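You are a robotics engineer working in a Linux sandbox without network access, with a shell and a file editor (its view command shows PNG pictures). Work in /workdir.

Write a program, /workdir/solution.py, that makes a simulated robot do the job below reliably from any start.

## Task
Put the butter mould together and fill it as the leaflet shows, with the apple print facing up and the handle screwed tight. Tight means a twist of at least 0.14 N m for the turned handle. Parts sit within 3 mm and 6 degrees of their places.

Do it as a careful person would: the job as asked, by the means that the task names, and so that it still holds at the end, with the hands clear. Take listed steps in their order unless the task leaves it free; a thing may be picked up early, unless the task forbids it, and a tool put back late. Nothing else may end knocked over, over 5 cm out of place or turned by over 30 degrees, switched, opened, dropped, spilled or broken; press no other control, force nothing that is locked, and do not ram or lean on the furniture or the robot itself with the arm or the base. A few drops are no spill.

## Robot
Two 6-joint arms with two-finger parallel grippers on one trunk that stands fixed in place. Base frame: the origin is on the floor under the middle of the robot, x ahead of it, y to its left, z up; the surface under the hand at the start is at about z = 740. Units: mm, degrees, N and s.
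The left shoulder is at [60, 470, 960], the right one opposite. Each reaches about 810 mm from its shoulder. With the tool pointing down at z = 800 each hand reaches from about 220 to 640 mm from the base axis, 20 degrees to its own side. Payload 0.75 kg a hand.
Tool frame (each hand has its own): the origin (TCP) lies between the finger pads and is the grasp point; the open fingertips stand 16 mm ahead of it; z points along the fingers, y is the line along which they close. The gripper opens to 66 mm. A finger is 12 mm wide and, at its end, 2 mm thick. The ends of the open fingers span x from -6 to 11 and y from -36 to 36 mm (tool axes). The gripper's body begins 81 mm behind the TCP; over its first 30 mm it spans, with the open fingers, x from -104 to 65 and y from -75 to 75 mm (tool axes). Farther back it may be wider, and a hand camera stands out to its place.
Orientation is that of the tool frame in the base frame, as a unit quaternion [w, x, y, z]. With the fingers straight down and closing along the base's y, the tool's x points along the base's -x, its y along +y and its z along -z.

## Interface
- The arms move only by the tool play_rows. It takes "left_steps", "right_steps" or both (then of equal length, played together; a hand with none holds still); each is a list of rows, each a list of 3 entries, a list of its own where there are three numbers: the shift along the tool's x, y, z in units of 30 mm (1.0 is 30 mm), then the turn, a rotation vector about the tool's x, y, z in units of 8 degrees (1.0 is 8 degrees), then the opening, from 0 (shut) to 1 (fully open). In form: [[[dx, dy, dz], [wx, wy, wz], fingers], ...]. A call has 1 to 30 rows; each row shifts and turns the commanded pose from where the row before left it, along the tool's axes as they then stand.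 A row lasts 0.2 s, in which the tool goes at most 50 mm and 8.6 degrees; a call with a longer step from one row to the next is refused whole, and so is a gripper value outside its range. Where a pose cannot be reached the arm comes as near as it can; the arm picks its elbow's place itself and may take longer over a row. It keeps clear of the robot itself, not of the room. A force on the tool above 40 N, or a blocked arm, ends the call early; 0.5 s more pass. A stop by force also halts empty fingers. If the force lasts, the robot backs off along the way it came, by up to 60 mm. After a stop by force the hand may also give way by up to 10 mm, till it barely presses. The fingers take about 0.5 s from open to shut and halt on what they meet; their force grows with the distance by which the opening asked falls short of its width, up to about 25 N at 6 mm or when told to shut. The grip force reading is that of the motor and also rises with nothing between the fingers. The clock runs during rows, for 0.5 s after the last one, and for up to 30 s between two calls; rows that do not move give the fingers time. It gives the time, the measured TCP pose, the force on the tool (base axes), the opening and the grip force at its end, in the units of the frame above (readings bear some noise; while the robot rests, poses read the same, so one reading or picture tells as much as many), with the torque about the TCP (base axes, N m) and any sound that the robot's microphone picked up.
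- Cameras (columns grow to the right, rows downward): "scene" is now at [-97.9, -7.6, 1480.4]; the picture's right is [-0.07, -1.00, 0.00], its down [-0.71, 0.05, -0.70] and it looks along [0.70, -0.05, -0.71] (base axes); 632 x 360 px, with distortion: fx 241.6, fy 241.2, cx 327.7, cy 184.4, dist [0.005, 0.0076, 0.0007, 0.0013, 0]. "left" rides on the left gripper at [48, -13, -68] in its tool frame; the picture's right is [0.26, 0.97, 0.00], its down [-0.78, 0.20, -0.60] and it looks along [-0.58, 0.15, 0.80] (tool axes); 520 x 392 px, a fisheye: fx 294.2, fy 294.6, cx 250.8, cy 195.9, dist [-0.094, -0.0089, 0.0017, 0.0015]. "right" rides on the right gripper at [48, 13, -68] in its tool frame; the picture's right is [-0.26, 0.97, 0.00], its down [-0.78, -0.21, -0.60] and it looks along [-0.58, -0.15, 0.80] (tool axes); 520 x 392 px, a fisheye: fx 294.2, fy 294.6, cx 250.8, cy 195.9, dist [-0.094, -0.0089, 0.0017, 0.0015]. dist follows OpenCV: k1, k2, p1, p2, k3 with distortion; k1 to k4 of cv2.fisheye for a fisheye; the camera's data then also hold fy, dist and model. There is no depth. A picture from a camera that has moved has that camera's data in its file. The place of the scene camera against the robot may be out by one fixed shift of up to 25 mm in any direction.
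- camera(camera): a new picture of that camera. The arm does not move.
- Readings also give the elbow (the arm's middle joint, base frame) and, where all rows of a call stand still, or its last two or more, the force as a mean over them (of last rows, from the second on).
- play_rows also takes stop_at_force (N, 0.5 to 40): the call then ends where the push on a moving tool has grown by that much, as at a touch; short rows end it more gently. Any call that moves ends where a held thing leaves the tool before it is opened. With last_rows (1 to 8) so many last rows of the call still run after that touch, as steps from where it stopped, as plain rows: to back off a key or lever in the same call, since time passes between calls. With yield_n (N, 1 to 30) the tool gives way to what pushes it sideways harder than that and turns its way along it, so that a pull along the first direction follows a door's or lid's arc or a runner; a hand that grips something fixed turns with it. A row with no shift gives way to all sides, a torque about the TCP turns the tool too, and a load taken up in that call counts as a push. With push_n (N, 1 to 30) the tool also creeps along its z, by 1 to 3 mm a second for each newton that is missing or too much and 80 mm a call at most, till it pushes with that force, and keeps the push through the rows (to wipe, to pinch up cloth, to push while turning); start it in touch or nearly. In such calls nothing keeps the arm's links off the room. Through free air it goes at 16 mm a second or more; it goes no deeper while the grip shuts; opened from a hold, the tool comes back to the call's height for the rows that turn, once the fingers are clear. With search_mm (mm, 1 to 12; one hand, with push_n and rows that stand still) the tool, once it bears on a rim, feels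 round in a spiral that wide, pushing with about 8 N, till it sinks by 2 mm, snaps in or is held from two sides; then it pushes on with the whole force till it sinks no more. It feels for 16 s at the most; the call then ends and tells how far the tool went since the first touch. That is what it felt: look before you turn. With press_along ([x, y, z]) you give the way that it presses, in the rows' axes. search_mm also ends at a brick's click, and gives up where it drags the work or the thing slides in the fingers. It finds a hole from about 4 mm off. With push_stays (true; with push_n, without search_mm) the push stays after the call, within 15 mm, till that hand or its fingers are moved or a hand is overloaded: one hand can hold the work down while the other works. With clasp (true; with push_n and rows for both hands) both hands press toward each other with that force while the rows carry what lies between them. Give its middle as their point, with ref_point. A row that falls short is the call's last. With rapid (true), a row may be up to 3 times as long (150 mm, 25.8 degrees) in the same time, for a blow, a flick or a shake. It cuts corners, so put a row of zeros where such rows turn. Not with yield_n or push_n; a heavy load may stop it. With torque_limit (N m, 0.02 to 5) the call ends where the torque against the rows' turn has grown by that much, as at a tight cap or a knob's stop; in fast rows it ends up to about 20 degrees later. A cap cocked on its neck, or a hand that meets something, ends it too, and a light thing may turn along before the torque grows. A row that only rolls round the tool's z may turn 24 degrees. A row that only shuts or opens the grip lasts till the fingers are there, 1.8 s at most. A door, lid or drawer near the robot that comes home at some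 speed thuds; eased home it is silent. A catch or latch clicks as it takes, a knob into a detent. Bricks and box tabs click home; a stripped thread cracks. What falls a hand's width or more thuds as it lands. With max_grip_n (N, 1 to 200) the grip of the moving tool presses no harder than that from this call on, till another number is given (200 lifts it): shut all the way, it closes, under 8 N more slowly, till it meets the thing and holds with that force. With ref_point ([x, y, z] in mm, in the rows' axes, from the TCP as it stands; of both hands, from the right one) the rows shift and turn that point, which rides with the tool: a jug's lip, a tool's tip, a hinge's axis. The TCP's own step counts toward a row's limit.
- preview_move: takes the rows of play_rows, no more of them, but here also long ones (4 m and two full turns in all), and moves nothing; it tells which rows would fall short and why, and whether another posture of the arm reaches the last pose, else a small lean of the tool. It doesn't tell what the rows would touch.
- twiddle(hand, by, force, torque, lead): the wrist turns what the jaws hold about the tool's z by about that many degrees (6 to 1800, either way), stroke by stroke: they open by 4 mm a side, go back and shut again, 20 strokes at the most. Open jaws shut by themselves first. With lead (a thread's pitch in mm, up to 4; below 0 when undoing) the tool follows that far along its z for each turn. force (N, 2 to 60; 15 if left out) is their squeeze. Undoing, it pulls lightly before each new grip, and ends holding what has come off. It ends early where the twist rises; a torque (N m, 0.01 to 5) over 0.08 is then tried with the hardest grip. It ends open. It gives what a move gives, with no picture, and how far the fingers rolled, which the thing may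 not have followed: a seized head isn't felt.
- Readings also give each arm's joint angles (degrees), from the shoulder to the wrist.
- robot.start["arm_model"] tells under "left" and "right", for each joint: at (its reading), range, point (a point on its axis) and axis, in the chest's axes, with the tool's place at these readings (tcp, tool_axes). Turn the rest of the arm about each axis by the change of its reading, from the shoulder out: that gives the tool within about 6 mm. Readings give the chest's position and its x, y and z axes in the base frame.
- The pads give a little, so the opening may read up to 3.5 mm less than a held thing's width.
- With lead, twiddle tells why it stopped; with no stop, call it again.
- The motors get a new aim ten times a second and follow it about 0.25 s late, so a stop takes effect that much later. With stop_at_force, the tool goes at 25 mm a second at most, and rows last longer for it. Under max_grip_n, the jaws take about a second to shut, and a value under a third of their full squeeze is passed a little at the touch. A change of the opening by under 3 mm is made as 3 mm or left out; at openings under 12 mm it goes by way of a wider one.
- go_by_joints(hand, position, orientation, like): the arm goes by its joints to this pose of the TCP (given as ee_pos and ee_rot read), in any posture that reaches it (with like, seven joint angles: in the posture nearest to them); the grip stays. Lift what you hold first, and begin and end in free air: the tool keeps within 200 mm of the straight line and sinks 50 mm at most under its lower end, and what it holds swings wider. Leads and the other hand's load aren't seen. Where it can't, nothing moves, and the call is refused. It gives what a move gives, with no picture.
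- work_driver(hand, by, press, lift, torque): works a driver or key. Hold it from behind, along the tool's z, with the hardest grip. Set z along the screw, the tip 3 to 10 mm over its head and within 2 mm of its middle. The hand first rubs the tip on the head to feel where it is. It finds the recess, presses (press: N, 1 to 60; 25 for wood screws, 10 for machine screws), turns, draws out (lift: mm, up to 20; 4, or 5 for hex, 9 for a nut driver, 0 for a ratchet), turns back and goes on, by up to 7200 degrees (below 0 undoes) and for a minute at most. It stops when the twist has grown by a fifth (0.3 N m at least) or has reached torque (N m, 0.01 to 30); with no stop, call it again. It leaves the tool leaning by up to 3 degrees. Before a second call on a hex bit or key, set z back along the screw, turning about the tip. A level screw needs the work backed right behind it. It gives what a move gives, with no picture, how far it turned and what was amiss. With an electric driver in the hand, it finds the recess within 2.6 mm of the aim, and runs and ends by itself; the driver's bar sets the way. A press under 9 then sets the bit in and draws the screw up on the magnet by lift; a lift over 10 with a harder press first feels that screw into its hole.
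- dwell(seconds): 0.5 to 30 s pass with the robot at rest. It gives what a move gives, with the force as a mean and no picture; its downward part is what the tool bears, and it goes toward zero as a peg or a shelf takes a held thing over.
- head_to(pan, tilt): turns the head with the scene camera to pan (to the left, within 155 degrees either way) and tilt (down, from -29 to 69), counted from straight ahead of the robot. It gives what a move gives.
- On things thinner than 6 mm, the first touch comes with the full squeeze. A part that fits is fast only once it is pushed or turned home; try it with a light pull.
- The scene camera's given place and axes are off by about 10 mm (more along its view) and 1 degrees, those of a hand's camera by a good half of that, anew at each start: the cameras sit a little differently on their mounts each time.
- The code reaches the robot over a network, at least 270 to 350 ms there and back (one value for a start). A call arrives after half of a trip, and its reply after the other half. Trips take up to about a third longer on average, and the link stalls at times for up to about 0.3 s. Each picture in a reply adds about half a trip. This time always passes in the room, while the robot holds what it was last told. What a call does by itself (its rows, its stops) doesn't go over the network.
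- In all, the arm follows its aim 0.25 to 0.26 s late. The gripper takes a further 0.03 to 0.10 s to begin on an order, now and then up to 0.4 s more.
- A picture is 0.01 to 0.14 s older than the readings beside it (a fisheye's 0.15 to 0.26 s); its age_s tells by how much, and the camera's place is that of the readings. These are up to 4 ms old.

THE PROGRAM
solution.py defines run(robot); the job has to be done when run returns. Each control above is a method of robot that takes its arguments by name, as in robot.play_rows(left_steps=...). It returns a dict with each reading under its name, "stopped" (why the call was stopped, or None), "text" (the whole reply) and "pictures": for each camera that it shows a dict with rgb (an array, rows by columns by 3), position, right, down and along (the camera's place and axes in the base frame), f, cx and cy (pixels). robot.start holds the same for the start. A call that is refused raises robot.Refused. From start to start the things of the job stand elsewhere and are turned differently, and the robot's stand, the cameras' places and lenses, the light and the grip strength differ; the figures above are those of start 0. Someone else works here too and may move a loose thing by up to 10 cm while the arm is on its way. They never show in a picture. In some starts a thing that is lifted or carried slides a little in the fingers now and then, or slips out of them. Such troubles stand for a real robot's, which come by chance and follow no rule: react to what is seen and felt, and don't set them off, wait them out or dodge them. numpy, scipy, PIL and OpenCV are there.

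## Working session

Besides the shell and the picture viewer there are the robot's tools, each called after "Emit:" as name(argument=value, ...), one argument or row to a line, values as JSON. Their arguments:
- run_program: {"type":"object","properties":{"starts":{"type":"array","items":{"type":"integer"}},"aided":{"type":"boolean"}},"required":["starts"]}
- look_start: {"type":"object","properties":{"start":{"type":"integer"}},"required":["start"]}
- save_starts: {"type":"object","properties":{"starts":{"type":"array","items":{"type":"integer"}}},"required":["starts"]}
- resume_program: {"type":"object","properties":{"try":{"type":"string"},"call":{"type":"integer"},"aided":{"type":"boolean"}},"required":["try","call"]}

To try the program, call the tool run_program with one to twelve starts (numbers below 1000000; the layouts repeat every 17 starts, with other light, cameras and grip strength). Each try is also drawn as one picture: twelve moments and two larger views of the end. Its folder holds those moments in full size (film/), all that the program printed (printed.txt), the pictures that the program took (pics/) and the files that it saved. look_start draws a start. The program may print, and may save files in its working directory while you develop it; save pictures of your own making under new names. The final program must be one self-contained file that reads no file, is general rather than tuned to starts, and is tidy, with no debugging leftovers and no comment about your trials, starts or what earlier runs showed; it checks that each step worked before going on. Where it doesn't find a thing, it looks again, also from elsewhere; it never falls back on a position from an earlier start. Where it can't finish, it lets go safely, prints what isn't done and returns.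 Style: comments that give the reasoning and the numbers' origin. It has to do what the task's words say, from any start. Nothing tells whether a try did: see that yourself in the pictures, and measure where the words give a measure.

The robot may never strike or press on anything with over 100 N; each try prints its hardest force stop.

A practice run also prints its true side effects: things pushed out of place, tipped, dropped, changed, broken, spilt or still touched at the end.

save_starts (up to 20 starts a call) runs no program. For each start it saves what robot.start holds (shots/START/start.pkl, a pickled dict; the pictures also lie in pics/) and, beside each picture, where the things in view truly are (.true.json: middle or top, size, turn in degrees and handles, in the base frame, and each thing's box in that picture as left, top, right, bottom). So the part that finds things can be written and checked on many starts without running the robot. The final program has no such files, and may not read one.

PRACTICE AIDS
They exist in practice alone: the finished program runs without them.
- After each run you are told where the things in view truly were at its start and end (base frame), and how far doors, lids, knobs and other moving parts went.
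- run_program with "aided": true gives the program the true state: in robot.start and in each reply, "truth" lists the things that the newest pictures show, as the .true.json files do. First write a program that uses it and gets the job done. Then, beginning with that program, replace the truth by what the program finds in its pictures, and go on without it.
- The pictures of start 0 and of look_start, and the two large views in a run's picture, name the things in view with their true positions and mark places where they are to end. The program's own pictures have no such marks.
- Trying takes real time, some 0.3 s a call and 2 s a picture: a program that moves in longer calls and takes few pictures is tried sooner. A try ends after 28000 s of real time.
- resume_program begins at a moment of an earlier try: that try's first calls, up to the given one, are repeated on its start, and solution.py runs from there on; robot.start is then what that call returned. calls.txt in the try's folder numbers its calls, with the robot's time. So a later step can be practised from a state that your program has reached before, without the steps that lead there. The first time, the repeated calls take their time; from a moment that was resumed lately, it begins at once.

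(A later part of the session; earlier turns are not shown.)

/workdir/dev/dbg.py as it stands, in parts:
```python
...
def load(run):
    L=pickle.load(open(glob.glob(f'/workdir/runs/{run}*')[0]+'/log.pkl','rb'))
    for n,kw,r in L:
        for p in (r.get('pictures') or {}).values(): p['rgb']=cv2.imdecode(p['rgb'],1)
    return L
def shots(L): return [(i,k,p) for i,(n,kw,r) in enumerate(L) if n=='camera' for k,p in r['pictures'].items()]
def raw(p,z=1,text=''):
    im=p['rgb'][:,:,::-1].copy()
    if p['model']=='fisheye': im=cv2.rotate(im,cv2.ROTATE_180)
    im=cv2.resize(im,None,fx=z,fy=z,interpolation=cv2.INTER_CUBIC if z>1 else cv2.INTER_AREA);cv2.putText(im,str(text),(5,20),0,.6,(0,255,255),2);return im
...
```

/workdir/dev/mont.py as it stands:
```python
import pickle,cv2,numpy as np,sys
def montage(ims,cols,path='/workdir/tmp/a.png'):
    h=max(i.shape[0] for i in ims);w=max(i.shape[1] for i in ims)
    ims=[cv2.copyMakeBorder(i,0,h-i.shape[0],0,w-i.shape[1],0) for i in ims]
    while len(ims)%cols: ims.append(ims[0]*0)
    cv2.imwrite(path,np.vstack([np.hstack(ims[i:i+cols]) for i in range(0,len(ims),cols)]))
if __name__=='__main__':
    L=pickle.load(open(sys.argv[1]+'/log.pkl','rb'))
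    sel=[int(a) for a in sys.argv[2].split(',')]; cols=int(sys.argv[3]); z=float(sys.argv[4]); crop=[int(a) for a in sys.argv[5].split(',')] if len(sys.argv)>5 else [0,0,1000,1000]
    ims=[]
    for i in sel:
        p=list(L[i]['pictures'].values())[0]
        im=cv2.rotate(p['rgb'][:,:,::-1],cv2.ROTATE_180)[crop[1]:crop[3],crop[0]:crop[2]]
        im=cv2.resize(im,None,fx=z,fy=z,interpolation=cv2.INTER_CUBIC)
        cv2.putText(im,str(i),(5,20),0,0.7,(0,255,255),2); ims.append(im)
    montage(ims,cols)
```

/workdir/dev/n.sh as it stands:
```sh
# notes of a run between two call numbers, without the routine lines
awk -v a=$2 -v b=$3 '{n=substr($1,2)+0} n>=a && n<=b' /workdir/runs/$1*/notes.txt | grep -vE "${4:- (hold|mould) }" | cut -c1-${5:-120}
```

Emit:
run_program(
  starts=[27,26,28,29,30,31,32,33,34,36],
  aided=false,
)

```text
start 27: the program ran to its end; ended at 1730 s after 542 calls; force stops 2, the hardest at 40 N; side effects: none; picture: runs/034_start27/film.png
truly, at the start (base frame, mm): mould base middle [541.0, 56.0, 756.0], turned 86.0 degrees; apple print board middle [365.0, 60.0, 746.0], turned -70.0 degrees; grooved side middle [524.0, 318.0, 786.0], turned -89.0 degrees; end board middle [622.0, -138.0, 781.0], turned -3.0 degrees; mould clamp middle [448.0, -394.0, 759.0], turned -60.0 degrees; grooved side middle [580.0, 318.0, 786.0], turned 91.0 degrees; end board middle [674.0, -140.0, 781.0], turned -3.0 degrees; mould clamp middle [421.0, -290.0, 759.0], turned -122.0 degrees; butter block middle [410.0, -120.0, 768.0], turned 158.0 degrees; pressing board middle [385.0, 284.0, 755.0], turned 67.0 degrees; turned handle middle [545.0, -294.0, 757.0], turned -112.0 degrees; butter slate middle [450.0, -150.0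, 743.0], turned -110.0 degrees; long rack middle [552.0, 318.0, 750.0], turned -89.0 degrees; short rack middle [648.0, -139.0, 750.0], turned -93.0 degrees
truly, at the end (base frame, mm): mould base middle [318.0, 28.0, 756.0], turned 179.0 degrees; grooved side middle [316.0, -8.0, 792.0], turned -1.0 degrees; end board middle [261.0, 29.0, 797.0], turned -2.0 degrees; mould clamp middle [392.0, 26.0, 824.0], turned 178.0 degrees; grooved side middle [319.0, 63.0, 792.0], turned 179.0 degrees; end board middle [375.0, 27.0, 797.0], turned -2.0 degrees; mould clamp middle [243.0, 29.0, 824.0], turned -2.0 degrees; pressing board middle [317.0, 26.0, 835.0], turned 179.0 degrees; turned handle middle [317.0, 26.0, 857.0], turned 172.0 degrees
[92] FORCE stopped in row 5 ( left [-30.9 58.9 52.8 -33.0 59.0 80.1]
[93] FORCE stopped in row 9 ( left [-30.8 58.3 54.1 -33.2 58.2 80.7]
[354] AGAIN butter [-1.4 -1.5 54.9 -0.6 -0.1 -0.4]
The mould is put together and filled, and its handle is tight.

start 26: the program ran to its end; ended at 1706 s after 517 calls; force stops 0; side effects: none; picture: runs/034_start26/film.png
truly, at the start (base frame, mm): mould base middle [552.0, 60.0, 756.0], turned -87.0 degrees; apple print board middle [287.0, 219.0, 746.0], turned -94.0 degrees; grooved side middle [502.0, 346.0, 786.0], turned -123.0 degrees; end board middle [610.0, -139.0, 781.0], turned -11.0 degrees; mould clamp middle [395.0, -377.0, 759.0], turned -128.0 degrees; grooved side middle [549.0, 315.0, 786.0], turned 57.0 degrees; end board middle [661.0, -148.0, 781.0], turned -11.0 degrees; mould clamp middle [742.0, -282.0, 759.0], turned -42.0 degrees; butter block middle [409.0, 129.0, 762.0], turned -58.0 degrees; pressing board middle [287.0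, 436.0, 755.0], turned 30.0 degrees; turned handle middle [548.0, -133.0, 757.0], turned -123.0 degrees; long rack middle [525.0, 330.0, 750.0], turned -123.0 degrees; butter slate middle [445.0, -170.0, 743.0], turned -90.0 degrees
truly, at the end (base frame, mm): mould base middle [304.0, -25.0, 756.0], turned -76.0 degrees; grooved side middle [338.0, -17.0, 792.0], turned 104.0 degrees; end board middle [317.0, -81.0, 797.0], turned -76.0 degrees; mould clamp middle [321.0, -98.0, 824.0], turned -76.0 degrees; grooved side middle [269.0, -34.0, 792.0], turned -76.0 degrees; end board middle [290.0, 30.0, 797.0], turned -76.0 degrees; mould clamp middle [286.0, 46.0, 824.0], turned -76.0 degrees; pressing board middle [302.0, -25.0, 835.0], turned 103.0 degrees; turned handle middle [302.0, -25.0, 857.0], turned 94.0 degrees
[338] AGAIN butter [-1.3 -0.0 43.2 -0.2 0.5 -0.2]
The mould is put together and filled, and its handle is tight.

start 28: the program ran to its end; ended at 1769 s after 565 calls; force stops 0; side effects: none; picture: runs/034_start28/film.png
truly, at the start (base frame, mm): mould base middle [449.0, 53.0, 756.0], turned -178.0 degrees; apple print board middle [451.0, 317.0, 746.0], turned 7.0 degrees; grooved side middle [564.0, 354.0, 786.0], turned -105.0 degrees; end board middle [568.0, -199.0, 781.0], turned 3.0 degrees; mould clamp middle [664.0, -327.0, 759.0], turned 95.0 degrees; grooved side middle [618.0, 340.0, 786.0], turned 75.0 degrees; end board middle [619.0, -197.0, 781.0], turned 3.0 degrees; mould clamp middle [566.0, -398.0, 759.0], turned -49.0 degrees; butter block middle [318.0, -191.0, 762.0], turned -145.0 degrees; pressing board middle [461.0, 496.0, 755.0], turned 108.0 degrees; turned handle middle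 [449.0, -62.0, 757.0], turned 72.0 degrees; butter slate middle [445.0, -170.0, 743.0], turned -90.0 degrees
truly, at the end (base frame, mm): mould base middle [307.0, 31.0, 756.0], turned 104.0 degrees; grooved side middle [342.0, 40.0, 792.0], turned 104.0 degrees; end board middle [294.0, 86.0, 797.0], turned -76.0 degrees; mould clamp middle [326.0, -41.0, 823.0], turned 104.0 degrees; grooved side middle [273.0, 22.0, 792.0], turned -76.0 degrees; end board middle [322.0, -24.0, 797.0], turned -76.0 degrees; mould clamp middle [290.0, 103.0, 823.0], turned -76.0 degrees; pressing board middle [308.0, 30.0, 835.0], turned -76.0 degrees; turned handle middle [509.0, -36.0, 757.0], turned -83.0 degrees
[245] TROUBLE the end is not seen in its seat
[277] AGAIN end [1.6 2.8 66.4 1.8 -0.0 -0.0]
[407] TROUBLE the handle is not where it was
[417] LOST handle
[472] TROUBLE the handle is not where it was
[482] TROUBLE the handle is not where it was
[492] TROUBLE the handle is not where it was
[502] TROUBLE the handle is not where it was
[512] TROUBLE the handle is not where it was
[522] TROUBLE the handle is not where it was
[532] TROUBLE the handle is not where it was
[542] TROUBLE the handle is not where it was
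[552] TROUBLE the handle is not where it was
[562] TROUBLE the handle is not where it was
Stopped: the handle is not where it was. Not done: the handle is not in place; the handle is not tight.

start 29: the program ran to its end; ended at 1782 s after 557 calls; force stops 0; side effects: none; picture: runs/034_start29/film.png
truly, at the start (base frame, mm): mould base middle [487.0, 41.0, 756.0], turned -92.0 degrees; apple print board middle [339.0, 181.0, 746.0], turned 78.0 degrees; grooved side middle [570.0, 269.0, 786.0], turned -57.0 degrees; end board middle [630.0, -121.0, 781.0], turned -12.0 degrees; mould clamp middle [386.0, -363.0, 759.0], turned 138.0 degrees; grooved side middle [617.0, 299.0, 786.0], turned 123.0 degrees; end board middle [681.0, -132.0, 781.0], turned -12.0 degrees; mould clamp middle [633.0, 48.0, 759.0], turned -72.0 degrees; butter block middle [311.0, 13.0, 762.0], turned -157.0 degrees; pressing board middle [423.0, 414.0, 755.0], turned 84.0 degrees; turned handle middle [576.0, -290.0, 757.0], turned 105.0 degrees; butter slate middle [445.0, -170.0, 743.0], turned -90.0 degrees; long rack middle [593.0, 284.0, 750.0], turned -57.0 degrees
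truly, at the end (base frame, mm): mould base middle [326.0, 3.0, 756.0], turned 0.0 degrees; grooved side middle [327.0, -33.0, 792.0], turned 0.0 degrees; end board middle [270.0, 4.0, 797.0], turned 0.0 degrees; mould clamp middle [253.0, 3.0, 824.0], turned -180.0 degrees; grooved side middle [327.0, 39.0, 792.0], turned -180.0 degrees; end board middle [384.0, 4.0, 797.0], turned 0.0 degrees; mould clamp middle [401.0, 3.0, 824.0], turned -180.0 degrees; butter block middle [330.0, 5.0, 798.0], turned -180.0 degrees; pressing board middle [326.0, 3.0, 835.0], turned 178.0 degrees; turned handle middle [326.0, 3.0, 857.0], turned 5.0 degrees
[107] TROUBLE the print is not where it was
[115] LOST print
[201] AGAIN side [1.6 -1.2 4.7 -0.0 -2.6 -0.0]
[310] TROUBLE the fingers do not get down to the clamp
The mould is put together and filled, and its handle is tight.

start 30: the program ran to its end; ended at 1755 s after 539 calls; force stops 3, the hardest at 40 N; side effects: none; picture: runs/034_start30/film.png
truly, at the start (base frame, mm): mould base middle [568.0, 59.0, 756.0], turned -6.0 degrees; apple print board middle [356.0, 81.0, 746.0], turned -175.0 degrees; grooved side middle [507.0, 331.0, 786.0], turned -94.0 degrees; end board middle [556.0, -173.0, 781.0], turned 24.0 degrees; mould clamp middle [419.0, -312.0, 759.0], turned 78.0 degrees; grooved side middle [562.0, 327.0, 786.0], turned 86.0 degrees; end board middle [604.0, -152.0, 781.0], turned 24.0 degrees; mould clamp middle [600.0, -285.0, 759.0], turned 19.0 degrees; butter block middle [281.0, -69.0, 762.0], turned -110.0 degrees; pressing board middle [402.0, 342.0, 755.0], turned 74.0 degrees; turned handle middle [520.0, -305.0, 757.0], turned -138.0 degrees; butter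 slate middle [445.0, -170.0, 743.0], turned -90.0 degrees; short rack middle [580.0, -163.0, 750.0], turned -66.0 degrees; long rack middle [535.0, 329.0, 750.0], turned -94.0 degrees
truly, at the end (base frame, mm): mould base middle [293.0, -76.0, 756.0], turned -91.0 degrees; grooved side middle [329.0, -77.0, 792.0], turned 88.0 degrees; end board middle [291.0, -133.0, 797.0], turned 88.0 degrees; mould clamp middle [295.0, -2.0, 824.0], turned -92.0 degrees; grooved side middle [257.0, -75.0, 792.0], turned -92.0 degrees; end board middle [294.0, -19.0, 797.0], turned 88.0 degrees; mould clamp middle [291.0, -150.0, 824.0], turned -92.0 degrees; butter block middle [293.0, -77.0, 798.0], turned -89.0 degrees; pressing board middle [293.0, -76.0, 835.0], turned -94.0 degrees; turned handle middle [293.0, -76.0, 857.0], turned -73.0 degrees
[90] FORCE stopped in row 9 ( left [-47.1 53.9 63.0 35.0 42.6 -63.0]
[91] FORCE stopped in row 15  left [-47.1 53.7 63.4 35.0 42.2 -62.3]
[95] FORCE stopped in row 6 ( left [-47.3 51.1 62.8 32.3 45.2 -59.0]
[201] TROUBLE the fingers do not get down to the end
[245] AGAIN end [-0.7 0.1 24.5 -0.1 -0.1 0.1]
[295] STRAIGHTEN right
[389] WEDGED 52.2 56.8
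The mould is put together and filled, and its handle is tight.

start 31: the program ran to its end; ended at 1703 s after 525 calls; force stops 0; side effects: none; picture: runs/034_start31/film.png
truly, at the start (base frame, mm): mould base middle [517.0, 34.0, 756.0], turned 164.0 degrees; apple print board middle [457.0, 332.0, 746.0], turned -63.0 degrees; grooved side middle [585.0, 245.0, 786.0], turned -70.0 degrees; end board middle [632.0, -193.0, 781.0], turned -32.0 degrees; mould clamp middle [582.0, -338.0, 759.0], turned 70.0 degrees; grooved side middle [637.0, 264.0, 786.0], turned 110.0 degrees; end board middle [676.0, -220.0, 781.0], turned -32.0 degrees; mould clamp middle [303.0, -179.0, 759.0], turned -168.0 degrees; butter block middle [470.0, -190.0, 769.0], turned -164.0 degrees; pressing board middle [289.0, 317.0, 755.0], turned -140.0 degrees; turned handle middle [419.0, -416.0, 757.0], turned -166.0 degrees; butter slate middle [466.0, -151.0, 743.0], turned -107.0 degrees; short rack middle [654.0, -206.0, 750.0], turned -122.0 degrees; long rack middle [611.0, 254.0, 750.0], turned -70.0 degrees
truly, at the end (base frame, mm): mould base middle [335.0, -14.0, 756.0], turned 149.0 degrees; grooved side middle [317.0, -45.0, 792.0], turned -31.0 degrees; end board middle [385.0, -43.0, 797.0], turned -31.0 degrees; mould clamp middle [272.0, 24.0, 824.0], turned -31.0 degrees; grooved side middle [354.0, 17.0, 792.0], turned 149.0 degrees; end board middle [287.0, 16.0, 797.0], turned -31.0 degrees; mould clamp middle [399.0, -52.0, 824.0], turned -31.0 degrees; pressing board middle [337.0, -13.0, 835.0], turned -32.0 degrees; turned handle middle [337.0, -13.0, 857.0], turned 147.0 degrees
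[68] TROUBLE the fingers do not get down to the base
[77] LOST base
[219] TROUBLE the right arm cannot reach
[264] AGAIN end [0.1 10.3 61.6 11.3 -0.1 0.3]
[277] AGAIN end [0.4 2.4 66.7 0.7 -0.0 0.3]
The mould is put together and filled, and its handle is tight.

start 32: the program ran to its end; ended at 1512 s after 475 calls; force stops 0; side effects: none; picture: runs/034_start32/film.png
truly, at the start (base frame, mm): mould base middle [488.0, 69.0, 756.0], turned -88.0 degrees; apple print board middle [632.0, 210.0, 746.0], turned -5.0 degrees; grooved side middle [588.0, 354.0, 786.0], turned -92.0 degrees; end board middle [530.0, -111.0, 781.0], turned -3.0 degrees; mould clamp middle [592.0, -226.0, 759.0], turned -22.0 degrees; grooved side middle [644.0, 352.0, 786.0], turned 88.0 degrees; end board middle [582.0, -113.0, 781.0], turned -3.0 degrees; mould clamp middle [477.0, -364.0, 759.0], turned -74.0 degrees; butter block middle [312.0, -28.0, 762.0], turned -172.0 degrees; pressing board middle [333.0, 415.0, 755.0], turned -100.0 degrees; turned handle middle [650.0, -330.0, 757.0], turned -50.0 degrees; butter slate middle [445.0, -170.0, 743.0], turned -90.0 degrees; short rack middle [556.0, -112.0, 750.0], turned -93.0 degrees
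truly, at the end (base frame, mm): mould base middle [299.0, -29.0, 756.0], turned -75.0 degrees; apple print board middle [299.0, -30.0, 770.0], turned -75.0 degrees; grooved side middle [264.0, -38.0, 792.0], turned -75.0 degrees; end board middle [313.0, -83.0, 797.0], turned 105.0 degrees; mould clamp middle [317.0, -101.0, 824.0], turned -76.0 degrees; grooved side middle [334.0, -20.0, 792.0], turned 105.0 degrees; end board middle [284.0, 26.0, 797.0], turned -75.0 degrees; mould clamp middle [280.0, 42.0, 824.0], turned -75.0 degrees; butter block middle [320.0, -49.0, 852.0], turned 152.0 degrees; pressing board middle [333.0, 415.0, 755.0], turned -100.0 degrees; turned handle middle [650.0, -330.0, 757.0], turned -50.0 degrees
[70] TROUBLE stopped in row 16 (right hand): the held thing left the tool; the commanded pose is now the measured one
[126] TROUBLE the fingers do not get down to the print
[135] LOST print
[189] AGAIN side [-7.0 -2.0 6.7 -0.1 3.1 -0.1]
[371] TROUBLE stopped in row 25 (right hand): the held thing left the tool; the commanded pose is now the measured one
[379] LOST side
[379] LOST side
[379] LOST print
[472] TROUBLE not to be found: side, butter, print
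Stopped: not to be found: side, butter, print. Not done: the print is not in place; the side is not in place; the butter is not in place; the press is not in place; the handle is not in place; the handle is not tight.

start 33: the program ran to its end; ended at 1801 s after 577 calls; force stops 0; side effects: none; picture: runs/034_start33/film.png
truly, at the start (base frame, mm): mould base middle [360.0, 108.0, 756.0], turned -65.0 degrees; apple print board middle [593.0, 12.0, 746.0], turned 72.0 degrees; grooved side middle [594.0, 250.0, 786.0], turned -86.0 degrees; end board middle [563.0, -192.0, 781.0], turned 3.0 degrees; mould clamp middle [664.0, -153.0, 759.0], turned 176.0 degrees; grooved side middle [650.0, 254.0, 786.0], turned 94.0 degrees; end board middle [614.0, -189.0, 781.0], turned 3.0 degrees; mould clamp middle [638.0, -308.0, 759.0], turned -122.0 degrees; butter block middle [376.0, -377.0, 762.0], turned -62.0 degrees; pressing board middle [491.0, 482.0, 755.0], turned -158.0 degrees; turned handle middle [485.0, -333.0, 757.0], turned 123.0 degrees; butter slate middle [445.0, -170.0, 743.0], turned -90.0 degrees; short rack middle [589.0, -190.0, 750.0], turned -87.0 degrees; long rack middle [622.0, 252.0, 750.0], turned -86.0 degrees
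truly, at the end (base frame, mm): mould base middle [304.0, -29.0, 756.0], turned -74.0 degrees; grooved side middle [269.0, -38.0, 792.0], turned -75.0 degrees; end board middle [320.0, -83.0, 797.0], turned -75.0 degrees; mould clamp middle [284.0, 42.0, 824.0], turned 105.0 degrees; grooved side middle [338.0, -19.0, 792.0], turned 105.0 degrees; end board middle [290.0, 27.0, 797.0], turned -75.0 degrees; mould clamp middle [323.0, -100.0, 824.0], turned -75.0 degrees; pressing board middle [303.0, -29.0, 835.0], turned 104.0 degrees; turned handle middle [303.0, -29.0, 857.0], turned -77.0 degrees
[97] TROUBLE the print is not where it was
[105] LOST print
[148] TROUBLE stopped in row 3 (left hand): the held thing left the tool; the commanded pose is now the measured one
[156] LOST long rack
[216] AGAIN side [1.3 0.9 4.6 -0.0 -2.8 0.1]
[244] TROUBLE the fingers do not get down to the end
[380] AGAIN clamp [0.8 -1.3 5.1 -0.1 -0.2 -0.0]
[491] AGAIN handle [-4.7 -0.1 20.3 0.5 -6.2 0.4]
The mould is put together and filled, and its handle is tight.

start 34: the program ran to its end; ended at 2146 s after 642 calls; force stops 0; side effects: none; picture: runs/034_start34/film.png
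truly, at the start (base frame, mm): mould base middle [554.0, -38.0, 756.0], turned 99.0 degrees; apple print board middle [392.0, 120.0, 746.0], turned 152.0 degrees; grooved side middle [603.0, 261.0, 786.0], turned -103.0 degrees; end board middle [534.0, -257.0, 781.0], turned -22.0 degrees; mould clamp middle [594.0, -395.0, 759.0], turned -104.0 degrees; grooved side middle [658.0, 248.0, 786.0], turned 77.0 degrees; end board middle [583.0, -276.0, 781.0], turned -22.0 degrees; mould clamp middle [573.0, -486.0, 759.0], turned 89.0 degrees; butter block middle [359.0, -119.0, 762.0], turned 78.0 degrees; pressing board middle [484.0, 362.0, 755.0], turned -132.0 degrees; turned handle middle [660.0, -269.0, 757.0], turned -129.0 degrees; butter slate middle [445.0, -270.0, 743.0], turned -90.0 degrees; short rack middle [559.0, -267.0, 750.0], turned -112.0 degrees; long rack middle [630.0, 254.0, 750.0], turned -103.0 degrees
truly, at the end (base frame, mm): mould base middle [326.0, -20.0, 756.0], turned 134.0 degrees; grooved side middle [300.0, -45.0, 792.0], turned -46.0 degrees; end board middle [365.0, -62.0, 797.0], turned -47.0 degrees; mould clamp middle [275.0, 34.0, 824.0], turned -46.0 degrees; grooved side middle [352.0, 5.0, 792.0], turned 134.0 degrees; end board middle [287.0, 21.0, 797.0], turned 133.0 degrees; mould clamp middle [377.0, -74.0, 824.0], turned 134.0 degrees; butter block middle [326.0, -16.0, 798.0], turned -46.0 degrees; pressing board middle [326.0, -20.0, 835.0], turned 131.0 degrees; turned handle middle [326.0, -20.0, 857.0], turned -30.0 degrees
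[87] TROUBLE stopped in row 26 (right hand): the held thing left the tool; the commanded pose is now the measured one
[95] LOST base
[217] AGAIN side [2.4 -0.5 4.7 0.2 -3.0 0.2]
[231] AGAIN side [2.0 -0.2 4.5 0.5 -3.0 -0.0]
[243] AGAIN side [1.7 -0.1 4.7 0.1 -2.7 -0.2]
[256] AGAIN side [2.7 0.0 5.3 0.0 -3.1 0.1]
[257] TROUBLE the side does not go in
[293] AGAIN side [3.3 -0.1 5.5 0.5 -3.2 0.0]
[306] AGAIN side [2.6 -0.1 5.3 0.3 -3.1 0.0]
The mould is put together and filled, and its handle is tight.

start 36: the program did not end by itself; ended at 141 s after 60 calls; force stops 0; side effects: none; picture: runs/034_start36/film.png
truly, at the start (base frame, mm): mould base middle [552.0, 33.0, 756.0], turned -169.0 degrees; apple print board middle [331.0, 20.0, 746.0], turned 58.0 degrees; grooved side middle [541.0, 339.0, 786.0], turned -66.0 degrees; end board middle [548.0, -178.0, 781.0], turned 3.0 degrees; mould clamp middle [662.0, -230.0, 759.0], turned 15.0 degrees; grooved side middle [592.0, 363.0, 786.0], turned 114.0 degrees; end board middle [600.0, -175.0, 781.0], turned 3.0 degrees; mould clamp middle [639.0, -389.0, 759.0], turned 39.0 degrees; butter block middle [362.0, -192.0, 766.0], turned 37.0 degrees; pressing board middle [402.0, 300.0, 755.0], turned 23.0 degrees; turned handle middle [537.0, -388.0, 757.0], turned -117.0 degrees; butter slate middle [446.0, -161.0, 743.0], turned -75.0 degrees; short rack middle [574.0, -177.0, 750.0], turned -87.0 degrees
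truly, at the end (base frame, mm): mould base middle [552.0, 33.0, 756.0], turned -169.0 degrees; apple print board middle [331.0, 20.0, 746.0], turned 58.0 degrees; grooved side middle [541.0, 339.0, 786.0], turned -66.0 degrees; end board middle [548.0, -178.0, 781.0], turned 3.0 degrees; mould clamp middle [662.0, -230.0, 759.0], turned 15.0 degrees; grooved side middle [592.0, 363.0, 786.0], turned 114.0 degrees; end board middle [600.0, -175.0, 781.0], turned 3.0 degrees; mould clamp middle [639.0, -389.0, 759.0], turned 39.0 degrees; butter block middle [362.0, -192.0, 766.0], turned 37.0 degrees; pressing board middle [402.0, 300.0, 755.0], turned 23.0 degrees; turned handle middle [537.0, -388.0, 757.0], turned -117.0 degrees
```

```bash
cd /workdir; ls -la runs/034_start36 | head -20; cat runs/034_start36/printed.txt | tail; tail -5 runs/034_start36/notes.txt; tail -4 runs/034_start36/calls.txt | cut -c1-200; free -m; dmesg 2>/dev/null | tail -3; grep -hE "seated butter" -B4 runs/03[34]*/notes.txt | grep -E " (end|seated) " | cut -c1-90
```

```text
total 1560
drwxr-xr-x  4 agent agent    4096 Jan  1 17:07 .
drwxr-xr-x 67 agent agent    4096 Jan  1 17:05 ..
-rw-r--r--  1 agent agent    1123 Jan  1  1970 calls.txt
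drwxr-xr-x  2 agent agent    4096 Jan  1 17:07 film
-rw-r--r--  1 agent agent 1455747 Jan  1  1970 film.png
-rw-r--r--  1 agent agent     355 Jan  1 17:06 notes.txt
drwxr-xr-x  2 agent agent    4096 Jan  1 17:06 pics
-rw-r--r--  1 agent agent       0 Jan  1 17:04 printed.txt
-rw-r--r--  1 agent agent  112106 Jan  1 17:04 solution.py
[60] find ['short rack', 'end', 'end'] 0.87 [597.5 -186.5 749.3]
[60] find ['butter'] 0.93 [383.5 -197.9 763.2]
[60] find ['print'] 0.91 [355.8 15.1 746.6]
[60] find ['press'] 0.86 [428.8 295.7 755.5]
[60] find ['clamp'] 0.91 [683.8 -240.7 758.7]
57 134.1 s play_rows
58 134.4 s camera
59 140.4 s play_rows
60 140.7 s camera
               total        used        free      shared  buff/cache   available
Mem:            3984         362        3430          13         421        3622
Swap:              0           0           0
[357] end [-1.4 1.6 21.1 0.0 -0.1 -0.1]
[360] seated butter 0.81 [-0.0 0.8 -3.4 -0.3 0.1 0.1] [0, 0]
[371] end [-1.5 -0.2 22.9 0.2 0.0 -0.3]
[374] seated butter 0.99 [-1.1 0.2 -0.5 0.3 0.2 0.5] [0, 0]
[421] end [1.1 0.9 25.5 0.1 -0.4 0.1]
[424] seated butter 0.79 [1.0 0.5 -0.8 0.2 -0.2 -0.4] [0, 0]
[318] end [-1.7 -3.3 21.4 -0.7 2.0 -0.2]
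[321] seated butter 0.96 [-1.2 -1.8 -2.7 0.5 -0.7 0.0] [0, 0]
[346] end [0.7 1.7 26.0 0.4 0.2 0.3]
[349] seated butter 0.94 [2.7 1.5 -2.6 1.8 -3.1 -0.4] [0, 0]
[350] end [-1.0 -0.6 20.9 0.1 0.2 -0.1]
[353] seated butter 0.76 [-0.6 0.6 -0.3 -0.2 1.0 0.2] [0, 0]
[370] end [-0.6 1.1 23.0 0.0 -0.8 -0.0]
[373] seated butter 0.75 [-0.1 0.7 -2.9 0.4 -0.5 -0.1] [0, 0]
[374] end [1.5 1.2 23.8 0.2 0.3 -0.1]
[377] seated butter 0.95 [1.3 0.9 -2.7 0.5 -0.4 -0.4] [0, 0]
[416] end [0.7 2.3 26.4 0.5 -0.7 -0.1]
[419] seated butter 0.94 [0.8 1.3 -3.1 -0.5 0.2 0.0] [0, 0]
[388] end [-1.2 -0.1 21.1 0.4 0.7 0.1]
[392] seated butter 0.81 [-0.8 0.1 -1.2 -0.3 0.8 0.8] [0, 0]
[376] end [0.5 1.0 15.5 0.4 -0.1 -0.2]
[379] seated butter 1.0 [-0.6 0.6 -2.8 -0.1 0.9 -0.3] [0, 0]
[418] end [0.3 1.7 27.3 0.4 -0.1 -0.2]
[421] seated butter 0.75 [0.1 1.2 -0.7 -0.0 0.2 -1.1] [0, 0]
[477] end [0.0 2.1 26.1 0.4 0.1 -0.4]
[480] seated butter 1.0 [-0.6 1.5 -3.8 -0.1 -0.8 -0.4] [0, 0]
```

```bash
cd /workdir && for r in 29 30 31 32 33; do echo $r; grep -vE " (mould|find) " runs/034_start$r/notes.txt | grep -B4 "do not get down" | cut -c1-130; done; sh dev/n.sh 034_start34 200 258 ' (mould|hold) '
```

```text
29
[300] nearer clamp 4.51 6.01 carry left [98.4 104.7 -0.0 -0.0 -0.0 -108.9] -45
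[304] confirm clamp 0.95 [1.4 0.5 1.2 0.0 -0.1 0.2]
[307] confirm clamp 0.96 [-0.4 0.9 0.8 0.1 -0.0 -0.1]
[310] at grip [4.6 0.9 2.7 -0.3 0.4 -0.3]
[310] TROUBLE the fingers do not get down to the clamp
30
[189] nearer end inf 1.69 slide right [-37.7 6.9 -0.2 0.1 -0.0 -23.0] 0
[193] confirm end 0.79 [-1.6 1.0 0.7 0.0 -0.4 -0.1]
[198] confirm end 0.82 [-0.4 0.4 0.7 -0.0 -0.1 0.0]
[201] at grip [-0.0 -1.0 5.2 0.3 0.0 0.2]
[201] TROUBLE the fingers do not get down to the end
31
[60] site 131 [320.0 0.0 150.0] 1.51 []
[62] confirm base 0.78 [-0.2 -1.4 1.4 0.2 0.1 0.0]
[65] confirm base 0.78 [-0.4 -0.6 0.3 0.0 0.1 -0.0]
[68] at grip [-5.8 -1.9 -6.3 0.2 -0.8 -0.1]
[68] TROUBLE the fingers do not get down to the base
32
[116] nearer print 3.13 2.87 carry left [71.5 17.3 0.0 0.0 -0.0 4.7] 0
[119] confirm print 0.93 [-0.0 0.2 0.4 0.0 0.0 -0.1]
[123] confirm print 0.89 [0.4 0.2 0.3 -0.0 0.0 -0.1]
[126] at grip [5.1 11.6 -9.6 -0.7 1.5 1.5]
[126] TROUBLE the fingers do not get down to the print
33
[232] plan end 1.47 right [0.0 4.8 59.1 113.4 -113.4 25.1] 0
[236] confirm end 0.82 [2.9 -0.0 1.1 0.0 0.3 0.0]
[241] confirm end 0.85 [0.3 -0.2 0.3 -0.0 -0.0 0.1]
[244] at grip [3.5 1.4 -5.3 -0.4 0.1 -0.3]
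[244] TROUBLE the fingers do not get down to the end
[200] gripped 11.2 32.7
[206] wait [0.9 2.6 51.3 0.7 -0.7 0.0]
[211] hover [-0.6 0.8 31.8 0.1 0.1 0.1]
[213] hover [-0.2 0.5 28.4 0.0 -0.0 0.0]
[214] down 18 [-0.7 0.9 17.7 0.0 0.1 -0.2] [-5.8 11.6 -2.4]
[215] down 6 [2.2 0.1 10.2 -0.1 -0.5 -0.1] [0.4 1.0 0.6]
[216] down -1 [0.3 -0.7 3.6 -0.0 -0.2 0.2] [-6.1 12.7 0.8]
[217] end [2.4 -0.5 4.7 0.2 -3.0 0.2]
[217] AGAIN side [2.4 -0.5 4.7 0.2 -3.0 0.2]
[219] wait [2.1 0.2 32.5 0.4 -2.8 0.1]
[224] hover [-1.2 -0.5 32.9 -0.1 -0.0 0.0]
[227] hover [-1.1 -0.0 27.3 -0.1 -0.2 0.0]
[228] down 18 [-0.5 0.6 16.7 0.1 -0.2 -0.1] [2.4 -6.6 -1.9]
[229] down 6 [1.3 -0.0 8.8 -0.0 -0.4 0.0] [-1.3 3.1 -0.1]
[230] down -1 [-0.3 -0.5 3.8 0.0 -0.1 0.0] [-0.8 1.8 2.9]
[231] end [2.0 -0.2 4.5 0.5 -3.0 -0.0]
[231] AGAIN side [2.0 -0.2 4.5 0.5 -3.0 -0.0]
[233] wait [3.2 -0.3 36.4 0.1 -3.3 -0.0]
[236] hover [-2.5 0.8 32.0 0.1 0.3 0.0]
[239] hover [-0.9 -0.3 26.3 -0.1 0.1 -0.2]
[240] down 18 [0.6 -0.6 20.3 -0.3 -0.4 0.0] [1.4 -2.9 -1.3]
[241] down 6 [0.6 0.1 7.4 -0.1 -0.1 0.2] [-2.4 5.5 -1.0]
[242] down -1 [0.2 -0.7 3.6 -0.1 -0.1 -0.2] [-6.2 10.7 -0.1]
[243] end [1.7 -0.1 4.7 0.1 -2.7 -0.2]
[243] AGAIN side [1.7 -0.1 4.7 0.1 -2.7 -0.2]
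[245] wait [1.5 -0.0 32.9 0.0 -2.5 0.0]
[248] hover [-0.9 -1.0 33.4 -0.2 -0.7 -0.2]
[252] hover [-0.6 0.3 26.9 0.0 -0.1 -0.1]
[253] down 18 [-0.2 -0.3 20.4 -0.2 -0.2 0.2] [0.2 -0.1 -1.0]
[254] down 6 [-1.1 -0.3 5.7 0.0 0.3 0.1] [-1.5 3.8 -1.5]
[255] down -1 [-0.2 -0.6 4.0 -0.1 -0.0 0.1] [-0.3 1.1 1.4]
[256] end [2.7 0.0 5.3 0.0 -3.1 0.1]
[256] AGAIN side [2.7 0.0 5.3 0.0 -3.1 0.1]
[257] TROUBLE the side does not go in
```

```bash
cd /workdir/dev && cat > cl2.py <<'E'
"per-call tool positions and forces: cl2.py RUN side lo hi"
import sys,pickle,glob,numpy as np
np.set_printoptions(suppress=True,linewidth=170,precision=1)
a=sys.argv[1:]
while a:
    run,side,lo,hi=a[:4];a=a[4:];L=pickle.load(open(glob.glob(f'/workdir/runs/{run}*')[0]+'/log.pkl','rb'));print(run)
    for i in range(int(lo),int(hi)+1):
        n,kw,r=L[i]
        if n=='camera': print(i,'pic');continue
        print(i,n[:4],len(kw.get(side+'_steps',[])),np.array(r[side+'_ee_pos']),'F',np.array(r[side+'_force']),'w',r[side+'_gripper_width'],np.round(r[side+'_joint angles']).astype(int)[[1,3,5]],(r['stopped'] or '')[:30],r.get('sound','') or '')
E
python cl2.py 034_start29 left 302 311 034_start30 right 191 202 034_start31 left 61 69 034_start32 left 118 127 034_start33 right 235 245
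```

```text
034_start29
302 play 30 [622.7  54.8 829.7] F [-12.2  11.3   3.3] w 62.2 [57 52 31]  
303 play 1 [617.9  43.9 824.2] F [-12.1  11.    3.4] w 62.2 [58 52 30]  
304 pic
305 play 21 [618.7  45.  799.8] F [ 6.7 -6.2 -0.2] w 62.2 [60 52 26]  
306 play 15 [618.3  46.6 793.1] F [ 8.8 -8.3 -2.4] w 62.2 [61 52 26]  
307 pic
308 play 17 [617.5  47.5 777.6] F [ 2.9 -1.7 -1.6] w 62.2 [62 52 26]  
309 play 14 [617.   46.9 776.3] F [-4.9  3.4 -0.4] w 62.2 [62 52 25]  
310 play 15 [617.2  47.6 775. ] F [ 11.6 -10.4  -5.1] w 62.2 [62 52 25]  
311 play 3 [616.1  46.9 774.8] F [ 5.8 -5.5 -4.1] w 65.9 [62 52 25]  
034_start30
191 play 0 [ 243.7 -647.4  998.8] F [ 0.2 -0.9  0.3] w 63.5 [-18 120  78]  
192 play 26 [ 558.1 -175.3  853.2] F [-18.5  -9.8  -0.9] w 26.5 [56 39 85]  
193 pic
194 play 17 [ 555.5 -176.9  837.3] F [ 5.5  3.9 -2.4] w 26.5 [55 44 82]  
195 play 15 [ 557.9 -178.1  842.2] F [-10.1  -4.8  -1.5] w 26.5 [55 43 82]  
196 play 14 [ 560.7 -178.9  844.1] F [-15.2  -7.7  -0.7] w 26.5 [55 42 82]  
197 play 15 [ 559.9 -179.3  838.1] F [-7.6 -2.8 -0.1] w 26.5 [56 42 82]  
198 pic
199 play 21 [ 557.5 -179.2  805. ] F [10.6  5.2 -0.4] w 26.5 [57 46 77]  
200 play 14 [ 557.3 -179.3  806. ] F [-0.8 -0.3 -0.1] w 26.5 [57 46 78]  
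201 play 14 [ 557.8 -179.2  802.7] F [13.5  8.4 -0.9] w 26.5 [58 46 77]  
202 play 3 [ 557.2 -179.4  803.5] F [-1.8 -1.2 -1.4] w 37.5 [58 45 78]  
034_start31
61 play 28 [517.2  43.8 815.5] F [-10.   10.6   2.8] w 66.0 [50 63 46]  
62 pic
63 play 19 [520.   45.5 798.7] F [-7.3  6.8 -0.8] w 66.0 [52 62 44]  
64 play 15 [519.9  46.2 795.8] F [-1.1  1.4 -0.7] w 66.0 [52 63 43]  
65 pic
66 play 20 [521.2  44.9 778. ] F [-0.5  0.1  5.1] w 66.0 [54 63 41]  
67 play 16 [521.5  44.7 778.1] F [-14.5  14.   11.8] w 66.0 [54 63 41]  
68 play 16 [521.6  44.5 777.9] F [-13.8  13.   15.4] w 66.0 [54 63 41]  
69 play 3 [521.6  44.5 777.9] F [-13.9  12.5  17. ] w 66.0 [54 63 41]  
034_start32
118 play 5 [587.4 213.4 801.4] F [ 1.7 -1.   4.4] w 66.0 [48 66 52]  
119 pic
120 play 20 [588.7 210.9 776. ] F [ 3.2 -1.2  0.5] w 66.0 [51 66 49]  
121 play 15 [588.3 214.  773.6] F [-6.   3.8 -1.2] w 66.0 [51 66 50]  
122 play 14 [591.3 213.9 776. ] F [ 8.5 -3.  -2.3] w 66.0 [51 65 49]  
123 pic
124 play 18 [594.4 209.9 771.6] F [-3.9  0.7  6.7] w 66.0 [52 65 47]  
125 play 17 [589.7 201.5 768.7] F [-4.1 -0.1 12.5] w 65.6 [52 65 48]  
126 play 18 [591.9 202.7 768.4] F [ 3.7 -7.6 17.6] w 65.3 [52 65 47]  
127 play 3 [591.8 202.8 768.3] F [ 3.5 -6.5 17.4] w 65.3 [52 65 47]  
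034_start33
235 play 26 [ 614.2 -193.6  859.5] F [-17.7  -6.1   0.8] w 25.8 [61 33 80]  
236 pic
237 play 17 [ 614.3 -194.4  846. ] F [-4.8 -2.1 -0.4] w 25.8 [60 37 77]  
238 play 15 [ 618.3 -196.6  851.4] F [5.  2.5 3. ] w 25.8 [61 35 78]  
239 play 15 [ 616.7 -197.2  841. ] F [-1.3 -0.5  0.1] w 25.8 [61 36 77]  
240 play 15 [ 615.8 -197.1  838.8] F [17.4  5.1 -0.8] w 25.8 [62 36 77]  
241 pic
242 play 19 [ 616.2 -197.6  810.8] F [ 9.6  3.2 -2.8] w 25.8 [63 38 74]  
243 play 15 [ 617.  -196.6  813.9] F [15.9  4.3 -2.5] w 25.8 [63 38 73]  
244 play 14 [ 619.6 -196.2  822. ] F [10.6  3.9  0.3] w 25.8 [63 37 74]  
245 play 3 [ 619.5 -196.3  821.9] F [ 4.5  1.8 -0.9] w 36.7 [63 37 74]  
```

```bash
cd /workdir/dev && cat > t9.py <<'E'
from dbg import *
ims=[]
for run,want in(('034_start31',(65,73)),('034_start32',(123,131)),('034_start33',(241,249))):
    L=load(run);S=shots(L)
    for w in want:
        i,k,p=min(S,key=lambda s:abs(s[0]-w));ims.append(raw(p,1,f'{run[-2:]}:{i}'))
montage(ims,2)
E
python t9.py
```

```text
(no output)
```

View /workdir/tmp/a.png

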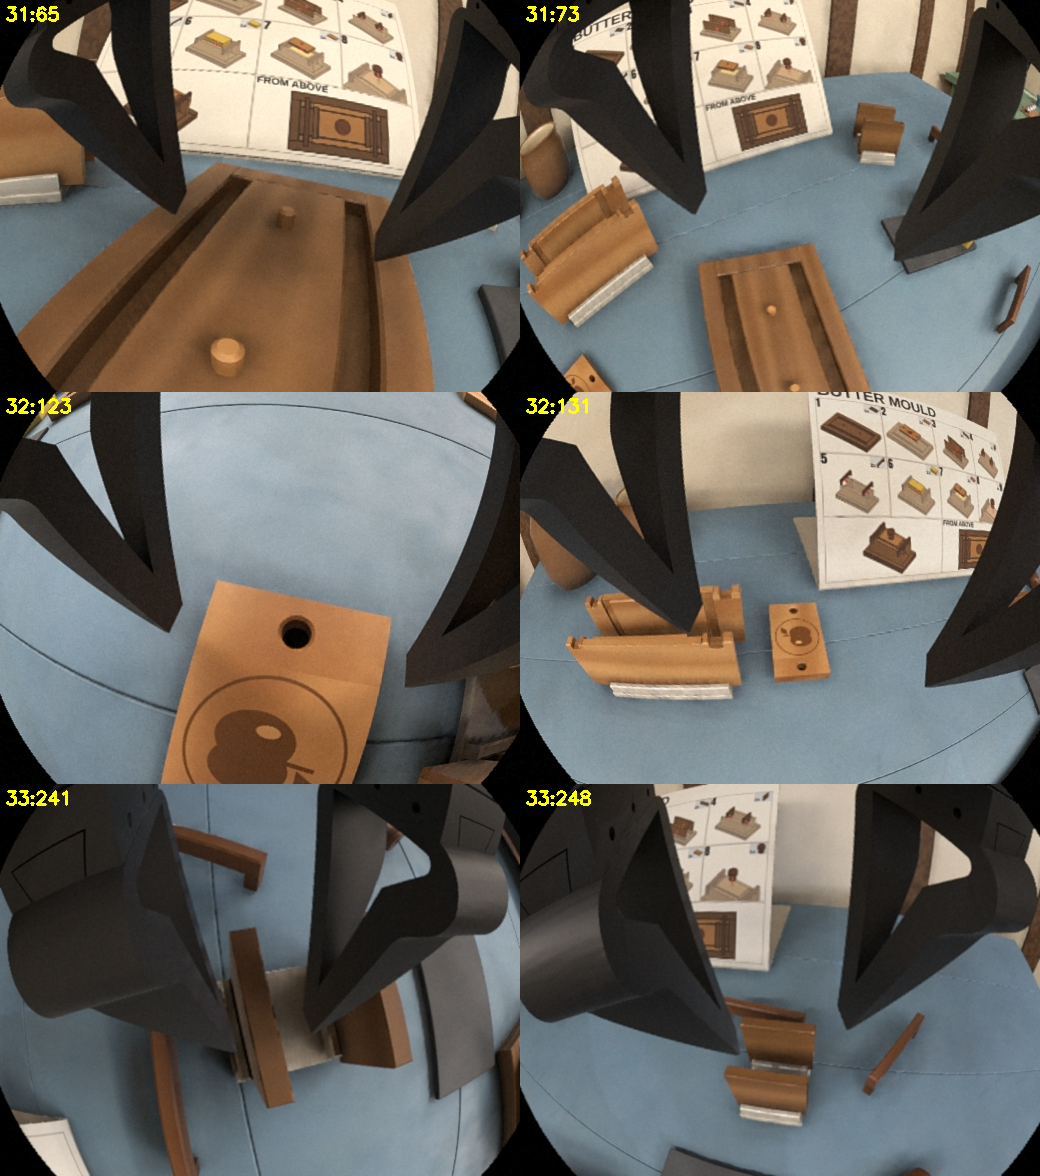

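```bash
cd /workdir; ls; ls src dev runs | head -120; wc -l src/*
```

```text
__pycache__
ck60.pkl
ck80.pkl
dev
pics
runs
shots
solution.py
src
start0
tmp
dev:
b.sh
ba.py
ba2.py
build.py
cal1.py
cal2.py
cl.py
cl2.py
crops.py
dbg.py
ed.py
f1.py
fing.py
fr1.py
hb.py
hc.py
hr.py
hx.py
jl.py
k1.py
k2.py
kin.py
kin0.py
lay.py
models0.py
mont.py
n.sh
note.py
ov.py
p1.py
p2.py
raw.py
rec.py
rect.py
replay.py
rp.py
show.py
sol.py
sv.py
t1.py
t2.py
t3.py
t4.py
t5.py
t6.py
t7.py
t8.py
t9.py
vis0.py
x_1.py
x_2.py
x_3.py
x_4.py
x_5.py
x_6.py
x_band.py
x_survey.py
x_truth.py
xlib.py

runs:
002_start1
003_start0
004_start0
005_start13
006_start13
009_start5
010_start5
011_start12
012_start0
012_start1
012_start2
012_start4
012_start5
012_start6
012_start7
012_start9
013_start11
014_start11
015_start11
016_start20
017_start11
018_start11
019_start11
019_start14
020_start11
020_start14
021_start11
021_start14
022_start11
022_start14
022_start2
023_start11
023_start14
024_start14
025_start11
025_start14
025_start2
025_start7
026_start14
027_start14
028_start14
029_start14
030_start17
030_start22
031_start18
031_start19
031_start21
031_start23
032_start19
033_start24
033_start25
033_start27
033_start35
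033_start38
033_start40
034_start26
034_start27
034_start28
   128 src/a_geometry.py
   174 src/b_shapes.py
   159 src/c_vision.py
   287 src/d_world.py
   168 src/e_find.py
   176 src/f_arm.py
   221 src/g_plan.py
   482 src/h_job.py
   231 src/i_steps.py
  2026 total
```

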